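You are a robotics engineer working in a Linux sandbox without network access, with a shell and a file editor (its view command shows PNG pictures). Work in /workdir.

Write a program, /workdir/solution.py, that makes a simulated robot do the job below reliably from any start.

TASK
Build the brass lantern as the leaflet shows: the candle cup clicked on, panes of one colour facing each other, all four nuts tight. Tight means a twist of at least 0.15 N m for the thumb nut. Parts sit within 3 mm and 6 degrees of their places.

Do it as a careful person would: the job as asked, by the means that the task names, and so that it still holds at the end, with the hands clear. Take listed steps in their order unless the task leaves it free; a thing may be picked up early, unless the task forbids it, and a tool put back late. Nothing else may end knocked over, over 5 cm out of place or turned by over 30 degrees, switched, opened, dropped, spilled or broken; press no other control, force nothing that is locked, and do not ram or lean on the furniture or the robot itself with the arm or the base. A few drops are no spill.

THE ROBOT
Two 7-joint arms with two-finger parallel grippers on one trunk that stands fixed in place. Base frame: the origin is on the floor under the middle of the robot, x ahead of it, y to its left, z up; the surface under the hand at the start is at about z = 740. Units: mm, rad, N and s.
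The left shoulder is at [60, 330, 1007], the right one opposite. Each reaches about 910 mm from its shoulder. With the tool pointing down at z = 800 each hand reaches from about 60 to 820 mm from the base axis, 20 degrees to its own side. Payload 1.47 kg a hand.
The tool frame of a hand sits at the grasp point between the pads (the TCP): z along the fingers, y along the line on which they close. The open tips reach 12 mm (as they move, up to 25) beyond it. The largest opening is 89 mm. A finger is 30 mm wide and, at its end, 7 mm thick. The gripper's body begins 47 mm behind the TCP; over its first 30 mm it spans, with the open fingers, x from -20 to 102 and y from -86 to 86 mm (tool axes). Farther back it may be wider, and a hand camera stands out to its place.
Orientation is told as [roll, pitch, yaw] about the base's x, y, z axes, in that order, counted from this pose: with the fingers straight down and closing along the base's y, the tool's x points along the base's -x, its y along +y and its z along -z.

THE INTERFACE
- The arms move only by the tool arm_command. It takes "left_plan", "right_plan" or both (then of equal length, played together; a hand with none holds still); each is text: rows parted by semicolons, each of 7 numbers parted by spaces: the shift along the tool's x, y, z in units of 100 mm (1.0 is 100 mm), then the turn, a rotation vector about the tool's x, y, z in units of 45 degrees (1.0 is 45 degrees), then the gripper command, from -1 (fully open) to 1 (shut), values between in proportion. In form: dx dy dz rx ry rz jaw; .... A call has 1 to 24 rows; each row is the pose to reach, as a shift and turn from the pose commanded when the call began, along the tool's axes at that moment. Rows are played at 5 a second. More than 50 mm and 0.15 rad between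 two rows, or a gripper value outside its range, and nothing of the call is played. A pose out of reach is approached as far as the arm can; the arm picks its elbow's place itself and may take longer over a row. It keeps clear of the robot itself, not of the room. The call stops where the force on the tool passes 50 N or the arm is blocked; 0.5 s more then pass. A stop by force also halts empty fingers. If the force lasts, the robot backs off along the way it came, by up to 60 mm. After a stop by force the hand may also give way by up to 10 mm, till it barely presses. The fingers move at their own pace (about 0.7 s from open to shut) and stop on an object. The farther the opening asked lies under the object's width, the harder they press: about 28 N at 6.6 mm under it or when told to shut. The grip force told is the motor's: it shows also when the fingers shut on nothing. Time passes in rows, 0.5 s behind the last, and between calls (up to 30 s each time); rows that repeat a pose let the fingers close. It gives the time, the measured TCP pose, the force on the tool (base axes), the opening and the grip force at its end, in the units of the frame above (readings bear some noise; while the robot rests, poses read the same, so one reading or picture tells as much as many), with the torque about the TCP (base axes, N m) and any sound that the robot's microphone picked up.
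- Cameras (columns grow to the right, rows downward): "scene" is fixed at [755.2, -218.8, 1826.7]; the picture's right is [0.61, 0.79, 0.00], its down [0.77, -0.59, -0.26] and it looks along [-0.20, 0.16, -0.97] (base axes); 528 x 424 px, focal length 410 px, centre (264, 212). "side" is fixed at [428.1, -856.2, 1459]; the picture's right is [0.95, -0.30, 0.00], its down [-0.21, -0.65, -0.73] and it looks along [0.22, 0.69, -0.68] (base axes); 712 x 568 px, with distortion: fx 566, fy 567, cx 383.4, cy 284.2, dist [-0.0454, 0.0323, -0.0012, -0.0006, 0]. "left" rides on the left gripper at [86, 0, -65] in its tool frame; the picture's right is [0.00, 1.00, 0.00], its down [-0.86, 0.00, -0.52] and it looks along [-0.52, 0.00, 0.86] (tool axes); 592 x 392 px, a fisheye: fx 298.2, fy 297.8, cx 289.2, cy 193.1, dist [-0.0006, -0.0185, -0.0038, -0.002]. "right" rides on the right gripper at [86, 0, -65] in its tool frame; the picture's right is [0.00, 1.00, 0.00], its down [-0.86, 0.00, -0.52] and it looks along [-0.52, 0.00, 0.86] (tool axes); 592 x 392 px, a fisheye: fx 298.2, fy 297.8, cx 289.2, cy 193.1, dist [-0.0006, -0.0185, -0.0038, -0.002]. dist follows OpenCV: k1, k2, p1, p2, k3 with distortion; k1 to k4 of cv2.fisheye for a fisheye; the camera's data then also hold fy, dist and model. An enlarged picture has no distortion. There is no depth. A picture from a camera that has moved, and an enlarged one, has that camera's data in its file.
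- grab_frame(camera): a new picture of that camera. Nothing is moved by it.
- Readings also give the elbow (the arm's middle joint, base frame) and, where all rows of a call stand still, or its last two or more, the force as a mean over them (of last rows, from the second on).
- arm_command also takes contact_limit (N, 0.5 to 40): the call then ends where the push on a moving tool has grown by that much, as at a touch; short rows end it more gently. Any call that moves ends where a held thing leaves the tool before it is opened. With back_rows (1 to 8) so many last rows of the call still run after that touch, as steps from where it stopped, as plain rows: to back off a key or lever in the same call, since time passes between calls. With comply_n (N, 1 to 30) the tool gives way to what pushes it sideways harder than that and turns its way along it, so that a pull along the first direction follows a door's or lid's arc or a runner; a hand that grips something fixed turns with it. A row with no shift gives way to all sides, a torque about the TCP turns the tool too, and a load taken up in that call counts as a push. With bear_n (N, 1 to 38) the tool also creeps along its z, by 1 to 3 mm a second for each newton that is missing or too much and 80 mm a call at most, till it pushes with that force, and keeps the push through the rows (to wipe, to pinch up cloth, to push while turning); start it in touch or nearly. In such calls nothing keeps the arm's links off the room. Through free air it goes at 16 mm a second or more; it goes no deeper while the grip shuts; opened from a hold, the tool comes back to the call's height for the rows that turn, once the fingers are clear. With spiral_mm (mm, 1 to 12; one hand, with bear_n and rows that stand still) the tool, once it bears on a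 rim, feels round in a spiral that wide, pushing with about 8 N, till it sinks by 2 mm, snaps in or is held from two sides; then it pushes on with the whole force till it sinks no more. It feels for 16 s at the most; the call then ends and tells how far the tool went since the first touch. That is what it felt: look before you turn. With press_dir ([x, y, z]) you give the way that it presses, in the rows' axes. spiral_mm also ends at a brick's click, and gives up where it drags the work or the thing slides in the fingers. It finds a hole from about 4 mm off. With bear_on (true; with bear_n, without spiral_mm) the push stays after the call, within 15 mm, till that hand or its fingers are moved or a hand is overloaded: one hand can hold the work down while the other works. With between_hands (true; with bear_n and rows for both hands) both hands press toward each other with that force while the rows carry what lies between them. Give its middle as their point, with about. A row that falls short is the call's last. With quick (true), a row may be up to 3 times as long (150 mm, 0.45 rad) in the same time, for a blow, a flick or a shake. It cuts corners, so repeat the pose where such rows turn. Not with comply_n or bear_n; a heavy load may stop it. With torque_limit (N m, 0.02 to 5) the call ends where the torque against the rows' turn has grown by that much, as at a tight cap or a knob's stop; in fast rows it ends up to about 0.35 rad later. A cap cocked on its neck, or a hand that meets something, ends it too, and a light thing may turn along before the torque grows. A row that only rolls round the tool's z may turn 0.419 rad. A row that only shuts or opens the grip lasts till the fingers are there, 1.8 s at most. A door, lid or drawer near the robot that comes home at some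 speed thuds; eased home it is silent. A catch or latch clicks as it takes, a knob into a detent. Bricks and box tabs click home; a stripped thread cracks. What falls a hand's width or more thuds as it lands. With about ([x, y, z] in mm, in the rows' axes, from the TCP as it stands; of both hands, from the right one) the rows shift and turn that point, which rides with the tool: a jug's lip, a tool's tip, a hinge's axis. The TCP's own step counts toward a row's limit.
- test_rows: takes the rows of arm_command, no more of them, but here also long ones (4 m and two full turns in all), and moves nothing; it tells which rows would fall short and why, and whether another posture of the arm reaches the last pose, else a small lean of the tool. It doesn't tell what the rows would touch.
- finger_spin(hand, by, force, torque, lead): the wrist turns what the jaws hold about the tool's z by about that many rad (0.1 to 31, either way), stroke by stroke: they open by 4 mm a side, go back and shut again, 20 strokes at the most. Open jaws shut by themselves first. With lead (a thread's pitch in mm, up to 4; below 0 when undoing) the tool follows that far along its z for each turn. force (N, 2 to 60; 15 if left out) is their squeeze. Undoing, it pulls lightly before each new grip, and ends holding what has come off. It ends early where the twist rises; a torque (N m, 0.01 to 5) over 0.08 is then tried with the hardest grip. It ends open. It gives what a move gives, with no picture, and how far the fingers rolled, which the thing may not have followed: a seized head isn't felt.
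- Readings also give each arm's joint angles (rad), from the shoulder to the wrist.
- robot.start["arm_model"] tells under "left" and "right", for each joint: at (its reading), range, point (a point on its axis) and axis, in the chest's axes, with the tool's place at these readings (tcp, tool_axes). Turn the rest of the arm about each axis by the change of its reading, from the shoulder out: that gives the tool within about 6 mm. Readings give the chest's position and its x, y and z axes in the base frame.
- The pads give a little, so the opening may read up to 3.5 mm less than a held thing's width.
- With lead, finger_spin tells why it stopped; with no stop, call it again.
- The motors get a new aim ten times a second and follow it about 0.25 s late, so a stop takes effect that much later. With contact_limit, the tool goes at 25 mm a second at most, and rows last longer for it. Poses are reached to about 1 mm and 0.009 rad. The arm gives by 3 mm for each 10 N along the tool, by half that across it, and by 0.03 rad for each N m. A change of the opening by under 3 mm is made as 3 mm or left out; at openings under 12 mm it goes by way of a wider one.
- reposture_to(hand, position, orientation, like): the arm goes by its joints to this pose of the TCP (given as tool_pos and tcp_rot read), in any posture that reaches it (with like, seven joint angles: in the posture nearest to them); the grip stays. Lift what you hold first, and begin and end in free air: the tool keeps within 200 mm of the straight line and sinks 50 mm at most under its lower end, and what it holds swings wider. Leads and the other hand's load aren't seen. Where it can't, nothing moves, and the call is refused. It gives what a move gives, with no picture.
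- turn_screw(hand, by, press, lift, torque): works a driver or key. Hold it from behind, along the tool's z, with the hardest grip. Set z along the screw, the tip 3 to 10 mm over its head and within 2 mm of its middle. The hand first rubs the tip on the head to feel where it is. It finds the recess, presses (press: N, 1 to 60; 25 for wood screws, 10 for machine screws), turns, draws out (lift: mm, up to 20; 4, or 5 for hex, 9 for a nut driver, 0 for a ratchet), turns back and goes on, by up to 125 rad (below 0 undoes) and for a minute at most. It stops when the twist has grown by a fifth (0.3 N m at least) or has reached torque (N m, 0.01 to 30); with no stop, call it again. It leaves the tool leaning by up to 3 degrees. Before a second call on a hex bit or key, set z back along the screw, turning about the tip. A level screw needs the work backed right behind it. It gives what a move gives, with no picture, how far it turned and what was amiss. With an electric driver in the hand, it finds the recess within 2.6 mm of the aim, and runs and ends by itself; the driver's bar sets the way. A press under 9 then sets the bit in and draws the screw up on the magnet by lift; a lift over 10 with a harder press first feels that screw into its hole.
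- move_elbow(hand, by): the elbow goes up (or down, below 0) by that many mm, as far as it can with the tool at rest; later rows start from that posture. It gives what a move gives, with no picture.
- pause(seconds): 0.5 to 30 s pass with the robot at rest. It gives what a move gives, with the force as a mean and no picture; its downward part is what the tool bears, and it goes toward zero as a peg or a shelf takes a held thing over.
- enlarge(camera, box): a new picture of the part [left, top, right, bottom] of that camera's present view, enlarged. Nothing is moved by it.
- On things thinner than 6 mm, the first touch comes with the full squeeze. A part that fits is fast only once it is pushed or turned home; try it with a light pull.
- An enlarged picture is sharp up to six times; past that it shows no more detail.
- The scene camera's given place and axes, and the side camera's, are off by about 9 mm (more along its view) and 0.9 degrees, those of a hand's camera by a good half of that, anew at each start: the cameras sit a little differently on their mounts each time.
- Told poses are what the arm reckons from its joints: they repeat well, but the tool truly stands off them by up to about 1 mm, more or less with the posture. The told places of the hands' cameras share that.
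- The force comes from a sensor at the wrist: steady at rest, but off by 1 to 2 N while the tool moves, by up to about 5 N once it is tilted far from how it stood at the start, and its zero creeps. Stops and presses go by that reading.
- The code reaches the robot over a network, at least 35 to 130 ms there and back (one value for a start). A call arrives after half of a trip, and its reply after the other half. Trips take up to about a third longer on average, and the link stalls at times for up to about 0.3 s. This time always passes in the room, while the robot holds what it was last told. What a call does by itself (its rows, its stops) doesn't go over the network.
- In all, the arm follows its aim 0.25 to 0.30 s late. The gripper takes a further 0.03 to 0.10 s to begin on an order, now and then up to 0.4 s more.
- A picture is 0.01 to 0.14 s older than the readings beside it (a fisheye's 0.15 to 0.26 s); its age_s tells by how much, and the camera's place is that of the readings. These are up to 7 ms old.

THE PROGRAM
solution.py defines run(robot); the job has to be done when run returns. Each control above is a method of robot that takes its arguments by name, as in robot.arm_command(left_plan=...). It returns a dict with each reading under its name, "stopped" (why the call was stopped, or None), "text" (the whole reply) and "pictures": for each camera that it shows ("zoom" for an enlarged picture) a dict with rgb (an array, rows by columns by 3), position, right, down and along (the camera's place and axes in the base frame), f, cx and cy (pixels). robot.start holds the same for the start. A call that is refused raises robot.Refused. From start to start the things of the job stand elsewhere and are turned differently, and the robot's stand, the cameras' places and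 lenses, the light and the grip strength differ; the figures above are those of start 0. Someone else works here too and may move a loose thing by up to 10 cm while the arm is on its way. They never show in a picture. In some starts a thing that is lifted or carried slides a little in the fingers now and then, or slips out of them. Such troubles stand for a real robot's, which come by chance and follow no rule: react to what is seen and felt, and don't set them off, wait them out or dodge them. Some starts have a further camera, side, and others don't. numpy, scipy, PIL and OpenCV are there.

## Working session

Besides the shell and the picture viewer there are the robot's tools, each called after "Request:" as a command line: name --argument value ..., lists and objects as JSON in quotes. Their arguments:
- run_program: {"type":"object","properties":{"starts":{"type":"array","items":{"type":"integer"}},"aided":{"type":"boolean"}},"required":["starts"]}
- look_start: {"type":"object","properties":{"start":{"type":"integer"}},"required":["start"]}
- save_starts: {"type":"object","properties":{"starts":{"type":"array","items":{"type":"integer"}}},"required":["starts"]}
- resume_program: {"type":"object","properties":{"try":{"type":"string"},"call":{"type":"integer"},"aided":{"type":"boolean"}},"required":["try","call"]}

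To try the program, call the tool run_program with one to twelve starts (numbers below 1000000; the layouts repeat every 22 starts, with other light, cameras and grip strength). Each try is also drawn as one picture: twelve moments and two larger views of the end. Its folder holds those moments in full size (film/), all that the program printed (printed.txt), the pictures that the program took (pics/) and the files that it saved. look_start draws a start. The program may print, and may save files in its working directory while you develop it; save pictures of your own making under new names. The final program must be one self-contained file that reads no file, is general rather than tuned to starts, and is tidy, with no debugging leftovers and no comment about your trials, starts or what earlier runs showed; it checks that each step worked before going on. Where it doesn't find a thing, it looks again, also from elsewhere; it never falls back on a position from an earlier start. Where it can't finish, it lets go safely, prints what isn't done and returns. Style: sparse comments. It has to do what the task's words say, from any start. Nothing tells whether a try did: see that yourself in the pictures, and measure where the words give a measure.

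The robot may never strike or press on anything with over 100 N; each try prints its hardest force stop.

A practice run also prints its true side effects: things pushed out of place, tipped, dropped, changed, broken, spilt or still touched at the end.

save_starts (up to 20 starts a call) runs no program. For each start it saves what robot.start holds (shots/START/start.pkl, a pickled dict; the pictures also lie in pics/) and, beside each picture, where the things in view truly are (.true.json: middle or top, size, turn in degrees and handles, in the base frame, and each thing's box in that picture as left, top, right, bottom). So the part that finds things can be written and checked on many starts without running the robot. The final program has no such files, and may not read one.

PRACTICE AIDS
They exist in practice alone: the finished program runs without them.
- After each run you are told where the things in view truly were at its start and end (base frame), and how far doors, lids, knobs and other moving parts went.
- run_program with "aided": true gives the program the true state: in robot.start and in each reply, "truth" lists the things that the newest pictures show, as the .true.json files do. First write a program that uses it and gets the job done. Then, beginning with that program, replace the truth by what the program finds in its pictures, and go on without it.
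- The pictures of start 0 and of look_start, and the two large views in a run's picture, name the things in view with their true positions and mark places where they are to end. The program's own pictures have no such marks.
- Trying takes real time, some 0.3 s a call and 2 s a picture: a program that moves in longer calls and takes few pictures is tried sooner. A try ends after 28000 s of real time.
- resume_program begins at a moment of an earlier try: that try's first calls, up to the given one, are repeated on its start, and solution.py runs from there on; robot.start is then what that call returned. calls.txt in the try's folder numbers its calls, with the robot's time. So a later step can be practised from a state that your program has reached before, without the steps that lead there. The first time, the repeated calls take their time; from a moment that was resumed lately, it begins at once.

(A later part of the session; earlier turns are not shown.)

View /workdir/runs/029_start123/film.png

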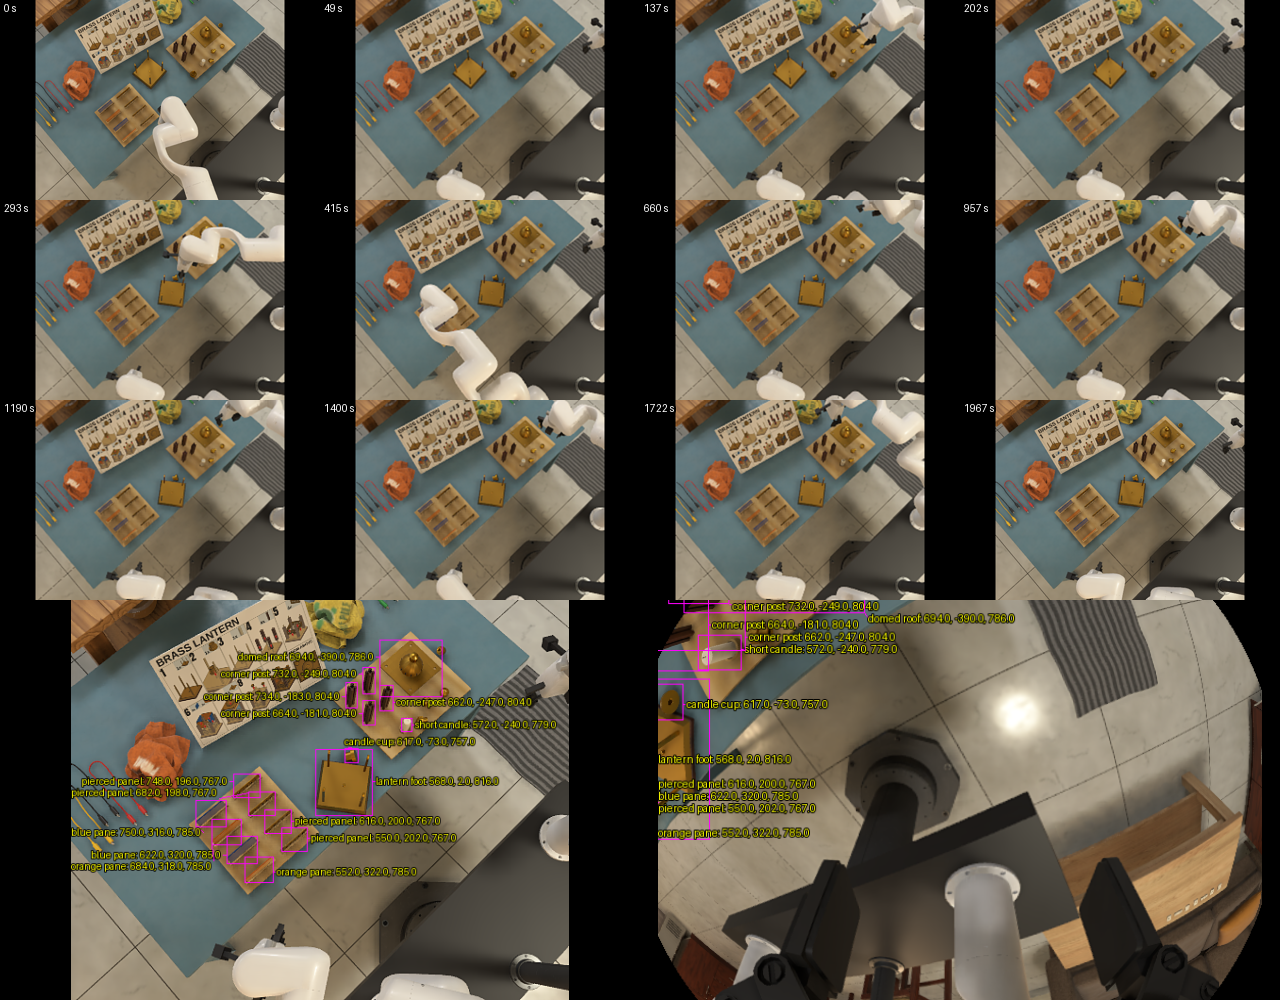

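View /workdir/runs/029_start123/d112_inspect.jpg

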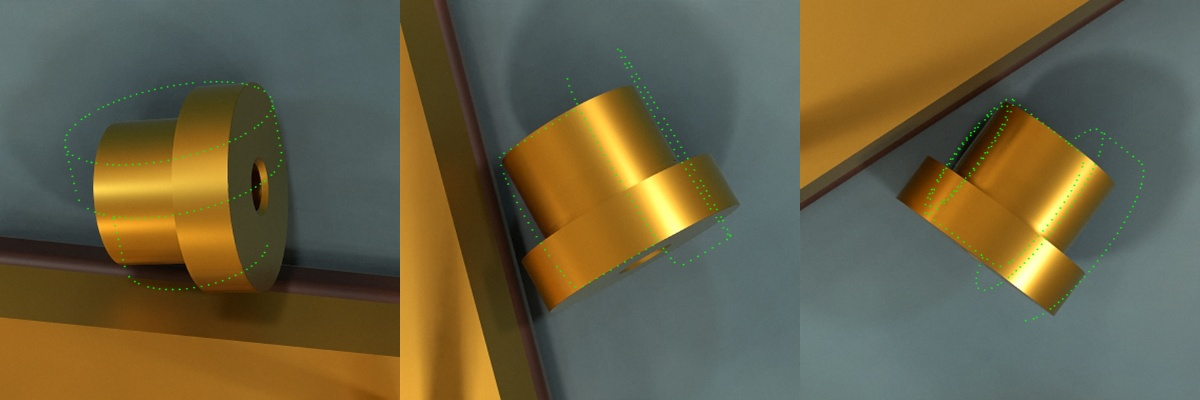

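```bash
cd /workdir; cat dev/t53.py; sed -n 95,125p runs/029_start123/log.txt | cut -c1-260; cat runs/029_start123/views.txt | sed -n 25,45p | tr '\n' ';'
```

```text
exec(open('/workdir/dev/off.py').read())
run='025_start83'
b=state(run,'reg755'); print(ST['extra'])
vs=[pic(run,n,b) for n in ST['extra']]
iv=[pic(run,n,b) for n in (757,759,761)]
b.look_round=lambda *a:iv
p=Part('nut','brass'); p.pose=frame(np.array([623,-470,754])-p.shape.middle); got=b.inspect([p]); print([(q.score,pstr(q.pose)) for q in got],p.score)
b.parts.append(p); b.tries=0
step=b.due[0]; print(step.kind)
t=time.time(); print('way_in',b.way_in(p,seats_of(step)),time.time()-t)
w=b.way_aside(p,b.hands); print(w and (w[0].name,pstr(w[1].pose),w[1].opening,pstr(w[2])),time.time()-t)
p.pose=w[2]
print('way_in',b.way_in(p,seats_of(step)),time.time()-t)
w=b.way_aside(p,b.hands); print(w and (w[0].name,pstr(w[1].pose),w[1].opening,pstr(w[2])),time.time()-t)
p.pose=w[2]
w=b.way_in(p,seats_of(step)); print(w and (w[0].name,pstr(w[1].pose),w[1].opening,pstr(w[2])),time.time()-t)
  lantern [567.6, 2.4, 739.5] R[-0.3, -0.1, 38.5] score 0.56 step [0.0, -0.1, -0.2] [-0.31, 0.01, 0.03] 
STEP 0 fit_next ()
=== saved fit0 call 85 time 232.9 real 228 cpu 34 rss 388
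  plan left cup [565.1, -160.2, 764.7] ('cost 0.11', '[-1.3, 1.3, 39.8] R[164.4, -68.1, 7.2]', 43, 'pick', [41.49, 0.98, -0.02, 0.01], [0.05, -0.06, -1.0], 'place', [144.26, 0.71, -0.07, 0.01], [0.07, -0.06, -1.0]) 0.9s
  plan right cup [565.1, -160.2, 764.7] ('cost 0.09', '[0.0, 0.0, 39.9] R[178.5, 23.5, 0.0]', 43, 'pick', [187.85, 0.73, -0.06, 0.0], [-0.01, -0.0, -1.0], 'place', [116.83, 0.88, 0.08, 0.01], [0.0, -0.0, -1.0]) 2.5s
  #86 239s/234 l arm_c n9  -> [561.1, -156.4, 846.5] F[0.3, 0.0, 0.3] T[0.0, 0.05, -0.01] op42.8/0.1 q[0.6, 0.9, 0.2, 1.1, -0.2, 1.1, 0.1]  e[-0.4, -1.0, 0.6][-0.08, 0.01, 0.18]
  sight cup [564.6, -160.7, 749.1] R[-0.2, -0.2, -0.0] scores [0.23] 
  #88 241s/236 l arm_c n2  -> [560.3, -157.3, 829.3] F[0.0, 0.1, 0.6] T[-0.02, 0.01, -0.01] op42.8/0.1 q[0.6, 0.9, 0.2, 1.2, -0.2, 1.0, 0.1]  e[-0.3, -0.6, 0.5][-0.16, 0.0, 0.1]
  #89 244s/237 l arm_c n8 {'contact_limit': 4} -> [562.7, -159.3, 789.0] F[0.1, 0.1, 0.3] T[-0.02, 0.03, 0.0] op42.8/0.1 q[0.7, 1.0, 0.2, 1.2, -0.2, 1.0, 0.1]  e[-0.5, -0.0, 0.0][-0.16, 0.0, 0.1]
  feel -> 0.06079825118337125 1.3s
  #90 244s/238 l arm_c n1  -> [563.1, -159.8, 789.5] F[0.5, -0.3, 0.6] T[-0.01, -0.02, -0.01] op26.8/27.8 q[0.7, 1.0, 0.2, 1.1, -0.2, 1.0, 0.1]  e[-0.1, -0.5, 0.5][-0.2, -0.04, 0.1]
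  close_in -> None 3.2s
  take -> ('left', '[-1.7, 0.0, 39.8] R[-164.4, 68.1, -7.2]') 10.5s
  #91 246s/240 l arm_c n4  -> [563.3, -159.5, 824.5] F[0.0, 0.0, -0.5] T[-0.01, 0.01, -0.01] op26.8/27.5 q[0.7, 0.9, 0.2, 1.1, -0.2, 1.0, 0.1]  e[0.1, -0.2, 0.5][-0.24, 0.09, 0.09]
  #92 248s/242 l arm_c n13  -> [563.5, -123.2, 940.0] F[0.0, 0.3, -0.1] T[-0.04, 0.01, -0.02] op0.0/18.7 q[0.6, 0.7, 0.2, 1.2, -0.1, 1.2, 0.0] ['stopped in row 6 (left hand): the held thing left the tool; the commanded pose is now the measured one'] e[-2.0, -1
  #93 248s/242 l arm_c n1  -> [563.5, -123.2, 940.2] F[-0.1, 0.0, 0.2] T[-0.01, 0.0, -0.01] op0.0/18.6 q[0.6, 0.7, 0.2, 1.2, -0.1, 1.2, 0.0]  e[0.0, 0.0, 0.2][-0.08, -0.08, 0.0]
MISHAP 93 try 1 the cup slipped out of the fingers
=== saved m93 call 93 time 248.5 real 242 cpu 38 rss 388
  #94 250s/243 l arm_c n1  -> [563.5, -123.2, 940.3] F[-0.1, 0.0, 0.2] T[-0.01, -0.01, -0.01] op43.2/0.0 q[0.6, 0.7, 0.2, 1.2, -0.1, 1.2, 0.0]  e[0.0, 0.0, 0.3][-0.08, -0.08, 0.0]
  #95 251s/243 l arm_c n4  -> [563.2, -123.1, 966.6] F[0.1, 0.0, 0.2] T[-0.01, 0.03, -0.01] op43.2/0.0 q[0.6, 0.7, 0.2, 1.1, -0.1, 1.3, 0.0]  e[-0.3, 0.1, 0.2][-0.08, -0.08, -0.0]
  #96 254s/245 l arm_c n13  -> [444.9, 190.8, 999.3] F[0.5, -0.2, 0.5] T[0.02, 0.08, -0.01] op43.2/0.0 q[0.3, -0.3, 0.0, 2.2, 0.0, 1.1, 0.3]  e[0.4, 0.4, -0.0][-0.07, -0.06, 0.2]
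  #97 257s/247 l arm_c n12  -> [349.9, 440.2, 1020.0] F[0.5, -0.2, 0.3] T[0.03, 0.09, -0.01] op43.2/0.1 q[-0.1, -0.6, -0.2, 2.4, -0.1, 1.3, 0.3]  e[-0.1, 0.2, 0.0][0.06, 0.36, -0.02]
  #98 261s/249 r arm_c n16  -> [572.8, -160.7, 989.1] F[-0.5, 0.2, -0.7] T[-0.05, -0.08, 0.0] op88.8/0.0 q[-0.2, 0.3, 0.6, 1.7, -0.3, 1.3, 1.9]  e[0.1, 0.1, -1.4][-0.44, 0.08, 0.13]
  #100 266s/253 r arm_c n19  -> [573.3, -126.5, 993.1] F[-0.7, -0.1, -0.6] T[0.02, -0.12, 0.0] op88.8/0.0 q[-0.2, 0.1, 0.7, 1.9, -0.3, 1.0, 0.8]  e[-0.5, 0.1, -1.1][-0.04, -0.18, -0.11]
  #102 270s/256 r arm_c n20  -> [569.7, -116.6, 994.2] F[-0.1, 0.0, -0.4] T[-0.01, -0.02, -0.01] op88.8/0.0 q[-0.5, 0.2, 0.9, 1.9, 0.0, 0.9, -0.6]  e[-0.2, 0.3, -0.0][-0.32, 0.01, -0.18]
  #104 275s/260 r arm_c n19  -> [544.8, -92.9, 989.6] F[-0.4, 0.1, -0.5] T[-0.02, -0.05, -0.02] op88.8/0.1 q[-0.5, 0.4, 1.1, 1.7, -0.3, 1.3, -1.5]  e[-0.4, 0.3, -0.9][-0.1, 0.07, -0.1]
=== saved reg105 call 105 time 275.0 real 261 cpu 38 rss 388
  lantern [567.5, 2.7, 741.2] R[-0.1, -0.1, 38.5] score 0.62 step [-0.1, -0.1, 1.7] [-0.1, -0.11, 0.07] 
  #106 293s/285 r arm_c n20  -> [592.8, -91.2, 949.8] F[-0.6, 0.2, -0.4] T[-0.04, -0.09, 0.0] op88.8/0.0 q[-0.1, 0.4, 0.6, 1.6, -0.3, 1.2, 0.1]  e[-0.3, 0.4, -0.4][-0.09, 0.06, -0.03]
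  #107 297s/288 r arm_c n20  -> [632.2, -90.4, 912.7] F[-0.5, 0.1, -0.7] T[-0.04, -0.08, 0.01] op88.8/0.1 q[0.2, 0.5, 0.4, 1.5, -0.4, 1.1, 1.4]  e[-0.1, 0.0, -0.1][-0.02, -0.02, 0.12]
  #109 302s/291 r arm_c n21  -> [609.1, -75.3, 914.1] F[-0.6, 0.0, -0.4] T[0.01, -0.1, -0.01] op88.8/0.0 q[-0.2, 0.4, 0.7, 1.9, -0.4, 0.6, 0.3]  e[-0.5, 0.5, -0.3][0.1, 0.05, -0.1]
63 right 88.8;65 right 88.8;69 left 29.6;76 left 30.0;78 left 30.0;85 left 30.0;87 left 42.8;99 right 88.8;101 right 88.8;103 right 88.8;105 right 88.8;108 right 88.8;110 right 88.8;112 right 88.8;115 right 88.8;117 right 88.8;119 right 88.8;122 right 88.8;124 right 88.8;126 right 88.8;129 right 88.8;
```

```bash
cd /workdir; show(){ awk -v k="MISHAP $2 " -v B=$3 -v A=$4 '{L[NR]=$0} index($0,k)==1{m=NR} END{for(i=m-B;i<=m+A;i++) print L[i]}' runs/029_start$1/log.txt | grep -v "^    P [pbrf]\|saved" | sed 's/ q\[[^]]*\]//; s/ T\[[^]]*\]//' | cut -c1-250; echo ------; }; show 120 81 14 30; show 121 83 14 30
```

```text
STEP 0 fit_next ()
  plan left cup [559.4, -179.0, 764.3] ('cost 0.18', '[-1.6, 0.9, 39.8] R[172.5, -46.2, 7.5]', 43, 'pick', [32.63, 1.01, 0.29, 0.03], [0.07, -0.04, -1.0], 'place', [136.08, 0.75, -0.41, 0.05], [0.05, -0.07, -1.0]) 1.4s
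  plan right cup [559.4, -179.0, 764.3] ('cost 0.09', '[0.0, 0.0, 39.9] R[173.9, 46.6, 0.0]', 43, 'pick', [201.47, 0.69, 0.23, 0.0], [-0.0, 0.0, -1.0], 'place', [124.13, 0.86, 0.05, 0.01], [-0.0, 0.0, -1.0]) 2.0s
  #75 228s/230 r arm_c n13  -> [558.8, -179.7, 845.9] F[0.3, -0.3, 0.5] op43.2/0.0  e[-0.9, -0.5, 0.2][0.04, 0.07, -0.0]
  sight cup [559.0, -179.7, 749.5] R[0.0, 0.2, 0.0] scores [0.24] 
  #77 230s/232 r arm_c n2  -> [558.6, -179.8, 829.3] F[0.4, -0.2, 0.5] op43.2/0.0  e[-0.7, -0.1, -0.1][0.12, 0.08, -0.0]
  #78 232s/234 r arm_c n8 {'contact_limit': 4} -> [558.9, -179.9, 789.2] F[0.4, -0.4, 0.7] op43.2/0.0  e[-0.2, -0.2, -0.2][0.12, 0.08, -0.0]
  feel -> -0.17682222497373304 1.8s
  #79 234s/235 r arm_c n1  -> [558.8, -179.8, 789.2] F[0.4, -0.2, 0.7] op0.0/21.9  e[-0.3, -0.1, -0.2][0.19, 0.19, -0.0]
  #80 235s/236 r arm_c n1  -> [558.8, -179.8, 789.2] F[0.5, -0.3, 0.7] op42.8/0.1  e[-0.3, -0.1, -0.2][0.19, 0.19, -0.0]
  #81 236s/237 r arm_c n3  -> [558.4, -179.6, 844.9] F[0.5, -0.4, 0.5] op42.8/0.1  e[-0.9, 0.1, 0.5][-0.13, -0.06, -0.0]
  !! close_in the fingers missed the cup
  !! take the fingers missed the cup
MISHAP 81 try 1 the fingers missed the cup
  #82 240s/239 r arm_c n14  -> [562.0, -200.1, 885.0] F[0.6, -0.7, 0.1] op88.7/0.1  e[0.5, -0.1, 0.7][0.1, 0.11, -0.23]
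  #83 243s/240 r arm_c n13  -> [563.7, -216.4, 910.7] F[0.2, -0.4, 0.8] op88.7/0.0  e[0.3, 0.1, 0.2][0.02, 0.23, -0.19]
  #85 248s/244 r arm_c n19  -> [567.3, -182.2, 914.3] F[0.1, -0.8, 0.5] op88.7/0.1  e[-0.3, 0.3, 0.1][-0.0, -0.01, 0.15]
  #87 252s/249 r arm_c n20  -> [564.5, -172.0, 914.2] F[0.1, -0.3, 0.7] op88.7/0.0  e[-0.1, 0.6, -0.0][-0.01, 0.15, -0.14]
  #89 257s/252 r arm_c n19  -> [542.2, -146.1, 910.4] F[0.5, -0.5, 0.4] op88.7/0.1  e[-0.1, 0.5, -0.1][-0.14, 0.06, -0.07]
  lantern [566.0, -8.9, 741.8] R[0.0, 0.1, 19.8] score 0.60 step [0.4, -0.7, 1.9] [0.06, 0.07, 0.01] 
  #91 269s/267 r arm_c n20  -> [584.9, -193.0, 911.5] F[0.3, -0.4, 0.7] op88.7/0.0  e[-0.3, 0.1, -0.3][0.07, -0.05, -0.22]
  #92 274s/270 r arm_c n20  -> [622.6, -234.0, 912.6] F[0.1, -0.4, 0.6] op88.7/0.1  e[-0.2, -0.1, -0.2][-0.27, -0.17, 0.01]
  #94 279s/274 r arm_c n21  -> [603.7, -214.8, 915.0] F[0.2, -0.6, 0.5] op88.7/0.0  e[-0.3, -0.2, 0.6][0.1, 0.03, -0.16]
  #96 284s/278 r arm_c n21  -> [613.3, -189.0, 913.1] F[0.4, -0.3, 0.5] op88.7/0.0  e[-0.1, 0.4, 0.3][-0.1, -0.1, -0.03]
  inspect [610.0, -213.0, 765.0] [('cup', '', 0.85, 0.67, 't0'), ('cup', 'p', 0.79, 0.62, 't0'), ('cup', 'p', 0.79, 0.62, 't0'), ('cup', 'p', 0.79, 0.62, 't0'), ('cup', 'p', 0.78, 0.63, 't0'), ('cup', 'p', 0.78, 0.63, 't0'), ('cup', 'p', 0.78, 0.63, 
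  register post 27.0s
    P candle white  [608.0, -154.2, 780.4] 0.66 tilt 0 
------
STEP 0 fit_next ()
  plan left cup [547.1, -197.0, 764.3] ('cost 0.16', '[-1.3, 1.3, 39.8] R[164.4, -68.1, 7.2]', 43, 'pick', [29.3, 1.02, 0.04, 0.0], [0.06, -0.06, -1.0], 'place', [137.36, 0.74, -0.23, 0.02], [0.06, -0.06, -1.0]) 0.8s
  plan right cup [547.1, -197.0, 764.3] ('cost 0.10', '[0.0, 0.0, 39.9] R[166.3, 68.9, 0.0]', 43, 'pick', [218.27, 0.67, 0.52, 0.0], [-0.0, 0.0, -1.0], 'place', [123.33, 0.86, -0.05, 0.01], [-0.0, 0.01, -1.0]) 2.0s
  #77 228s/223 r arm_c n13  -> [547.5, -197.2, 845.4] F[0.4, 0.8, -0.4] op42.8/0.1  e[0.1, -0.0, -0.3][0.12, 0.05, -0.16]
  sight cup [546.8, -197.7, 749.9] R[0.2, 0.0, -0.0] scores [0.25] 
  #79 229s/225 r arm_c n2  -> [546.9, -197.3, 829.7] F[0.1, 0.1, -0.6] op42.8/0.0  e[0.1, 0.7, -0.1][0.0, 0.16, -0.16]
  #80 232s/226 r arm_c n8 {'contact_limit': 4} -> [546.4, -197.5, 789.9] F[0.0, 0.9, -0.1] op42.8/0.0  e[-0.4, 0.3, 0.1][0.0, 0.16, -0.16]
  feel -> 0.11347666982798488 1.3s
  #81 233s/227 r arm_c n1  -> [546.4, -197.5, 790.1] F[-0.1, 0.8, 0.0] op0.0/17.8  e[-0.4, 0.3, 0.3][0.0, 0.16, -0.16]
  #82 234s/228 r arm_c n1  -> [546.4, -197.5, 790.1] F[-0.2, 0.8, 0.0] op42.8/0.2  e[-0.4, 0.3, 0.3][0.0, 0.16, -0.16]
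  #83 236s/228 r arm_c n3  -> [546.2, -197.9, 844.7] F[0.3, 0.4, -0.4] op42.8/0.0  e[-0.6, 0.1, -0.1][0.0, 0.16, -0.16]
  !! close_in the fingers missed the cup
  !! take the fingers missed the cup
MISHAP 83 try 1 the fingers missed the cup
  #84 239s/230 r arm_c n15  -> [548.3, -216.8, 881.7] F[0.5, 0.7, -0.7] op88.7/0.2  e[-0.2, 0.4, -0.5][0.17, 0.01, -0.01]
  #85 243s/232 r arm_c n15  -> [549.4, -234.3, 910.3] F[-0.1, 0.7, -0.4] op88.7/0.1  e[-0.7, 0.4, -0.2][0.01, -0.29, 0.09]
  #87 248s/235 r arm_c n19  -> [554.8, -199.8, 914.5] F[-0.2, 0.1, -0.3] op88.7/0.0  e[-0.5, 1.0, 0.3][0.03, 0.1, 0.21]
  #89 252s/239 r arm_c n20  -> [552.5, -191.3, 914.2] F[0.4, 0.9, -0.6] op88.7/0.1  e[-0.1, -0.5, -0.0][-0.08, 0.07, 0.06]
  #91 257s/243 r arm_c n19  -> [531.1, -164.2, 910.7] F[0.1, 0.4, -0.6] op88.7/0.1  e[0.1, -0.0, 0.2][-0.14, -0.07, 0.2]
  lantern [566.5, -7.1, 740.8] R[0.1, -0.2, 29.3] score 0.62 step [0.1, -0.1, 0.2] [0.07, -0.23, 0.1] 
  #93 267s/255 r arm_c n20  -> [563.2, -186.7, 911.5] F[0.0, 0.4, -0.8] op88.7/0.0  e[0.3, -0.2, -0.3][0.11, 0.0, -0.04]
  #94 272s/258 r arm_c n19  -> [588.7, -204.3, 912.5] F[0.1, 0.6, -0.6] op88.7/0.1  e[-0.2, 0.4, -0.3][0.14, -0.04, -0.02]
  #96 277s/261 r arm_c n21  -> [568.8, -186.6, 914.4] F[-0.2, 0.3, -0.7] op88.7/0.0  e[-0.0, 0.1, 0.0][0.08, -0.09, 0.06]
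  #98 282s/264 r arm_c n21  -> [576.5, -160.7, 913.0] F[0.5, 0.5, -0.1] op88.7/0.1  e[-0.1, 0.2, 0.2][0.03, -0.0, -0.05]
  inspect [575.0, -185.0, 765.0] [('cup', '', 0.79, 0.6, 't0'), ('cup', 'p', 0.74, 0.56, 't0'), ('cup', 'p', 0.74, 0.56, 't0'), ('cup', 'p', 0.74, 0.56, 't0'), ('cup', 'p', 0.74, 0.56, 't0'), ('cup', 'p', 0.74, 0.56, 't0'), ('cup', 'p', 0.73, 0.56, '
  register post 22.7s
    P candle white  [615.6, -244.2, 780.1] 0.66 tilt 0 
------
```

```bash
cd /workdir; show(){ awk -v k="MISHAP $2 " -v B=$3 -v A=$4 '{L[NR]=$0} index($0,k)==1{m=NR} END{for(i=m-B;i<=m+A;i++) print L[i]}' runs/029_start$1/log.txt | grep -v "^    P [pbrf]\|saved" | sed 's/ q\[[^]]*\]//; s/ T\[[^]]*\]//' | cut -c1-250; echo ------; }; show 122 472 6 28; show 124 418 6 28; show 125 115 22 22
```

```text
  plan left nut [590.5, -426.5, 765.1] None 0.0s
  plan right nut [590.5, -426.5, 765.1] ('cost 0.01', '[0.0, 0.0, 34.0] R[0.0, 180.0, 0.0]', 41, 'pick', [184.79, 0.7, -0.08, 0.0], [-0.0, 0.0, -1.0], 'place', [165.31, 1.01, 0.09, 0.0], [0.0, 0.0, -1.0]) 0.2s
  #471 1442s/1732 r arm_c n22  -> [589.4, -426.4, 836.9] F[-0.2, 0.0, 0.3] op40.7/0.1  e[-1.2, 0.3, -0.7][0.29, 0.11, 0.03]
  !! sight the nut is not where it was
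  sight nut [590.5, -426.4, 748.6] R[0.1, -0.2, 164.7] scores [0.01, 0.01, 0.0, 0.0] 
  !! take the nut is not where it was
MISHAP 472 try 1 the nut is not where it was
  #473 1448s/1738 r arm_c n24  -> [577.4, -460.8, 910.2] F[0.0, -0.2, 0.3] op88.8/0.1  e[-0.3, 0.5, -0.3][-0.06, -0.28, 0.07]
  #475 1452s/1743 r arm_c n19  -> [596.8, -433.2, 914.8] F[-0.2, -0.1, 0.3] op88.8/0.0  e[-0.1, -0.3, 0.6][0.15, -0.01, 0.04]
  #477 1457s/1747 r arm_c n20  -> [598.6, -422.3, 914.2] F[0.2, -0.4, 0.4] op88.8/0.1  e[-0.2, 0.4, -0.0][-0.14, 0.05, -0.22]
  #479 1462s/1750 r arm_c n19  -> [590.2, -389.4, 909.7] F[-0.3, -0.2, 0.2] op88.8/0.0  e[-0.5, 0.0, -0.8][-0.1, 0.0, -0.11]
  #481 1474s/1766 r arm_c n20  -> [643.3, -427.3, 911.4] F[0.2, -0.4, 0.2] op88.8/0.1  e[0.5, -0.2, -0.3][-0.03, -0.02, -0.1]
  #482 1479s/1768 r arm_c n20  -> [691.5, -462.6, 913.4] F[-0.2, -0.3, 0.3] op88.8/0.0  e[-0.1, -0.3, 0.6][0.2, 0.04, 0.02]
  #484 1484s/1773 r arm_c n21  -> [681.1, -437.8, 914.3] F[0.1, -0.4, 0.4] op88.8/0.0  e[-0.2, -0.4, -0.1][-0.23, -0.07, -0.16]
  #486 1489s/1776 r arm_c n21  -> [698.9, -417.5, 912.5] F[0.0, -0.5, 0.1] op88.8/0.0  e[-0.5, -0.1, -0.3][-0.11, -0.13, -0.14]
  inspect [688.0, -438.0, 763.0] [('nut', '', 0.74, 0.62, 't90'), ('nut', 'p', 0.67, 0.57, 't90'), ('nut', 'p', 0.67, 0.56, 't90'), ('nut', 'p', 0.66, 0.57, 't90'), ('nut', 'p', 0.66, 0.56, 't90'), ('nut', 'p', 0.66, 0.57, 't90'), ('nut', 'p', 0.66, 
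  register post 27.0s
    P nut brass  [696.4, -604.9, 753.7] 0.51 tilt 90 
    P nut brass  [688.0, -438.2, 763.1] 0.62 tilt 90 
    missing []
  plan left nut [688.0, -438.2, 763.1] None 0.0s
  plan right nut [688.0, -438.2, 763.1] None 0.0s
  !! take no grasp suits the nut
  plan left nut [688.0, -438.2, 763.1] None 0.0s
  plan right nut [688.0, -438.2, 763.1] None 0.1s
  plan left nut [688.0, -438.2, 763.1] None 0.0s
  plan right nut [688.0, -438.2, 763.1] ('cost 0.10', '[0.0, 16.0, 18.0] R[69.3, 69.3, -69.3]', 41, 'pick', [88.81, 0.9, 0.02, 0.0], [-0.0, 0.0, -1.0], 'place', [90.23, 0.89, 1.05, 0.0], [-0.0, 0.0, -1.0]) 0.1s
  #488 1495s/1783 r arm_c n19  -> [686.4, -437.4, 833.7] F[0.1, 0.0, 0.3] op40.7/0.1  e[-0.1, 0.6, -0.4][0.04, 0.26, -0.05]
  sight nut [703.9, -440.8, 762.8] R[65.4, -75.9, -75.1] scores [0.54, 0.54, 0.54, 0.3] 
  #490 1496s/1785 r arm_c n2  -> [685.5, -438.5, 818.9] F[0.2, -0.2, 0.3] op40.7/0.0  e[-0.1, -0.5, 0.2][0.12, -0.17, -0.05]
------
  #416 1013s/1228 r arm_c n17  -> [622.3, -312.0, 866.5] F[0.2, -0.5, 1.3] op40.8/0.1  e[0.2, -0.5, 0.5][0.01, -0.09, -0.35]
  #417 1017s/1231 r arm_c n17  -> [616.3, -416.3, 822.6] F[0.2, -0.4, 1.2] op40.8/0.1  e[-0.7, -0.4, 0.6][0.08, -0.14, 0.04]
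  !! sight the nut is not where it was
  sight nut [661.8, -365.7, 762.7] R[85.4, -32.5, -32.7] scores [0.02, 0.02, 0.02, 0.0] 
  !! take the nut is not where it was
  !! set_aside the nut is not where it was
MISHAP 418 try 1 the nut is not where it was
  #419 1018s/1233 r arm_c n3  -> [616.2, -416.0, 827.1] F[0.2, -0.2, 1.2] op40.8/0.0  e[-0.5, 0.1, 0.1][0.04, -0.07, 0.02]
  #420 1022s/1236 r arm_c n18  -> [641.1, -414.1, 910.9] F[0.2, -0.1, 1.1] op88.7/0.0  e[-0.3, -0.2, 0.4][-0.18, 0.05, -0.18]
  #422 1027s/1240 r arm_c n19  -> [657.7, -383.9, 914.5] F[0.2, -0.2, 1.0] op88.7/0.1  e[-0.1, -0.0, 0.3][-0.02, 0.15, -0.4]
  #424 1032s/1245 r arm_c n20  -> [658.7, -373.7, 914.6] F[0.1, -0.2, 1.2] op88.7/0.1  e[0.1, -0.2, 0.4][-0.1, 0.06, -0.08]
  #426 1036s/1249 r arm_c n19  -> [647.0, -341.1, 910.2] F[0.0, -0.5, 1.3] op88.7/0.0  e[-0.3, 0.1, -0.3][0.03, -0.11, -0.16]
  #428 1052s/1271 r arm_c n19  -> [634.2, -347.4, 911.7] F[-0.2, -0.6, 1.3] op88.7/0.1  e[-0.3, 0.1, -0.1][-0.03, -0.03, 0.09]
  #429 1057s/1273 r arm_c n19  -> [623.6, -353.3, 912.7] F[-0.2, -0.3, 1.1] op88.7/0.1  e[0.2, -0.3, -0.1][0.09, -0.15, 0.0]
  #431 1062s/1278 r arm_c n21  -> [608.8, -330.0, 914.7] F[0.0, -0.4, 1.1] op88.7/0.0  e[-0.2, 0.2, 0.3][-0.11, 0.12, 0.01]
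  #433 1067s/1283 r arm_c n21  -> [623.7, -307.2, 912.7] F[0.2, -0.3, 1.2] op88.7/0.1  e[0.3, 0.3, -0.1][0.23, 0.04, -0.14]
  inspect [615.0, -330.0, 763.0] [('nut', '', 0.76, 0.66, 't90'), ('nut', 'p', 0.69, 0.62, 't90'), ('nut', 'p', 0.69, 0.6, 't90'), ('nut', 'p', 0.69, 0.59, 't90'), ('nut', 'p', 0.68, 0.59, 't90'), ('nut', 'p', 0.68, 0.59, 't90'), ('nut', 'p', 0.68, 0
  register post 34.9s
    P nut brass  [800.3, -275.4, 754.3] 0.50 tilt 143 
    P nut brass  [667.3, -289.1, 762.1] 0.41 tilt 90 
    P nut brass  [614.8, -329.8, 763.4] 0.66 tilt 90 
    missing []
  plan left nut [614.8, -329.8, 763.4] None 0.1s
  plan right nut [614.8, -329.8, 763.4] None 0.1s
  !! take no grasp suits the nut
  plan left nut [614.8, -329.8, 763.4] None 0.1s
  plan right nut [614.8, -329.8, 763.4] ('cost 1.74', '[0.0, 16.8, 32.6] R[104.1, 104.1, -37.9]', 41, 'pick', [70.34, 1.48, 2.43, 0.7], [-0.2, 0.73, -0.65], 'place', [39.67, 1.62, 0.55, 0.4], [-0.45, -0.45, -0.77]) 0.3s
  #435 1073s/1290 r arm_c n19  -> [630.3, -386.0, 815.7] F[0.5, -0.4, 1.0] op41.1/0.0  e[0.1, -0.4, -0.2][-0.08, 0.07, 0.0]
  sight nut [610.8, -314.8, 762.0] R[89.3, 12.2, 12.2] scores [0.59, 0.59, 0.6, 0.23] 
  #437 1074s/1292 r arm_c n2  -> [627.8, -376.4, 805.1] F[0.4, -0.4, 1.2] op41.1/0.0  e[0.1, -0.7, 0.4][-0.25, -0.01, -0.02]
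------
  !! take no grasp suits the candle
  plan left candle [584.2, -178.6, 778.9] None 0.1s
  plan right candle [584.2, -178.6, 778.9] None 0.1s
  plan left candle [584.2, -178.6, 778.9] None 0.2s
  plan right candle [584.2, -178.6, 778.9] None 0.4s
  plan left candle [584.2, -178.6, 778.9] None 0.5s
  plan right candle [584.2, -178.6, 778.9] None 1.0s
  plan left candle [584.2, -178.6, 778.9] None 0.7s
  plan right candle [584.2, -178.6, 778.9] None 1.4s
  !! take no grasp suits the candle
  !! set_aside no grasp suits the candle
SHOVE pre 111 candle [584.2, -178.6, 778.9] 
  plan left candle [584.4, -170.6, 778.9] ('cost 0.48', '[-4.4, -4.4, 29.0] R[-7.9, 19.0, 44.5]', 37, 'pick', [87.05, 0.47, -0.03, 0.0], [0.25, -0.24, -0.94], 'place', [87.05, 0.47, -0.03, 0.0], [0.25, -0.24, -0.94]) 0.2s
  plan right candle [584.4, -170.6, 778.9] ('cost 0.56', '[-3.1, -5.4, 29.0] R[-20.9, -12.1, -118.6]', 37, 'pick', [186.43, 0.7, 1.27, 0.56], [0.18, -0.3, -0.94], 'place', [186.43, 0.7, 1.27, 0.56], [0.18, -0.3, -0.94]) 0.4s
  #112 307s/306 r arm_c n19  -> [582.9, -209.6, 812.2] F[-0.5, -0.6, 0.2] op0.0/22.9  e[-0.5, 0.5, -0.2][-0.11, 0.0, -0.14]
  #113 310s/309 r arm_c n8 {'contact_limit': 3} -> [583.7, -210.0, 773.1] F[-0.3, -0.5, 0.5] op0.0/22.3 ['stopped in row 8'] e[0.3, 0.1, 0.7][-0.11, 0.0, -0.14]
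  feel -> 0.7404122133820354 2.8s
  #114 312s/312 r arm_c n6 {'contact_limit': 3} -> [583.7, -183.4, 773.3] F[-0.6, -0.8, 0.4] op0.0/22.7  e[-0.6, 0.6, -0.4][-0.0, 0.0, 0.0]
  #115 315s/313 r arm_c n8  -> [583.8, -184.1, 897.8] F[-1.0, -1.0, 0.0] op0.0/21.7  e[0.1, -0.7, 0.3][-0.0, 0.0, 0.0]
  !! shove the candle had to be pushed free
  !! shove the candle had to be pushed free
SHOVE fail 115 candle [584.2, -178.6, 778.9] 
MISHAP 115 try 1 the candle had to be pushed free
  #116 316s/314 r arm_c n1  -> [584.1, -184.3, 898.7] F[-1.0, -0.7, -0.1] op42.9/0.0  e[0.4, -0.5, 1.0][-0.0, 0.0, -0.0]
  #117 321s/316 r arm_c n20  -> [586.4, -201.5, 905.5] F[-0.8, -1.0, 0.2] op88.5/0.1  e[0.3, -0.8, 0.5][0.09, -0.0, -0.03]
  #118 325s/318 r arm_c n19  -> [588.5, -216.3, 910.8] F[-0.7, -0.9, 0.0] op88.5/0.1  e[0.4, -0.8, 0.3][0.09, 0.12, 0.32]
  #120 330s/322 r arm_c n19  -> [592.7, -181.5, 914.5] F[-0.6, -0.5, 0.0] op88.5/0.1  e[-0.1, 0.0, 0.3][0.06, -0.16, 0.16]
  #122 335s/328 r arm_c n20  -> [590.6, -171.6, 914.3] F[-0.5, -0.6, 0.4] op88.5/0.1  e[0.7, -0.1, 0.1][-0.01, 0.15, 0.01]
  #124 339s/332 r arm_c n19  -> [567.8, -145.1, 911.1] F[-0.6, -0.8, 0.0] op88.5/0.1  e[-0.1, 0.2, 0.6][0.17, 0.08, 0.02]
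  lantern [584.8, 6.7, 740.6] R[-0.2, -0.1, 34.3] score 0.53 step [0.9, -1.4, 0.5] [-0.18, -0.06, 0.18] 
  #126 359s/357 r arm_c n20  -> [586.3, -163.2, 912.0] F[-0.7, -0.1, -0.2] op88.5/0.0  e[0.3, -0.3, 0.1][0.09, -0.08, -0.1]
  #127 364s/360 r arm_c n19  -> [600.5, -177.1, 912.4] F[-0.9, -0.4, 0.0] op88.5/0.1  e[-0.3, 0.3, -0.4][-0.07, -0.05, 0.27]
  #129 368s/364 r arm_c n21  -> [580.4, -160.9, 914.0] F[-0.7, -0.6, 0.1] op88.5/0.0  e[0.4, -0.7, -0.4][-0.14, 0.08, 0.03]
  #131 374s/368 r arm_c n21  -> [586.3, -133.8, 912.8] F[-0.8, -1.0, 0.1] op88.5/0.0  e[-0.3, 0.3, 0.0][0.2, -0.01, 0.02]
  inspect [586.0, -158.0, 780.0] [('candle', '', 1.04, 0.72, 't0'), ('candle', 'p', 0.95, 0.68, 't0'), ('candle', 'p', 0.69, 0.68, 't180')] 
  #133 378s/372 r arm_c n18  -> [598.5, -217.0, 913.0] F[-0.7, -0.8, 0.1] op88.5/0.0  e[0.0, -0.7, 0.2][0.18, -0.13, -0.27]
  #134 382s/374 r arm_c n18  -> [608.8, -287.8, 912.6] F[-0.7, -0.4, 0.1] op88.5/0.1  e[0.0, -0.4, -0.2][0.28, -0.11, 0.06]
  #136 387s/378 r arm_c n21  -> [591.5, -266.3, 915.0] F[-0.7, -0.6, 0.0] op88.5/0.0  e[-0.2, 0.2, 0.6][-0.11, -0.01, -0.16]
  #138 392s/381 r arm_c n21  -> [603.2, -242.5, 912.5] F[-0.8, -0.9, 0.1] op88.5/0.0  e[-0.2, -0.4, -0.3][0.12, 0.15, -0.08]
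  inspect [598.0, -266.0, 763.0] [('nut', '', 0.62, 0.65, 't90'), ('nut', 'p', 0.56, 0.6, 't90'), ('nut', 'p', 0.56, 0.59, 't90'), ('nut', 'p', 0.56, 0.6, 't90'), ('nut', 'p', 0.56, 0.6, 't90'), ('nut', 'p', 0.56, 0.6, 't90'), ('nut', 'p', 0.56, 0.6,
  register post 50.6s
------
```

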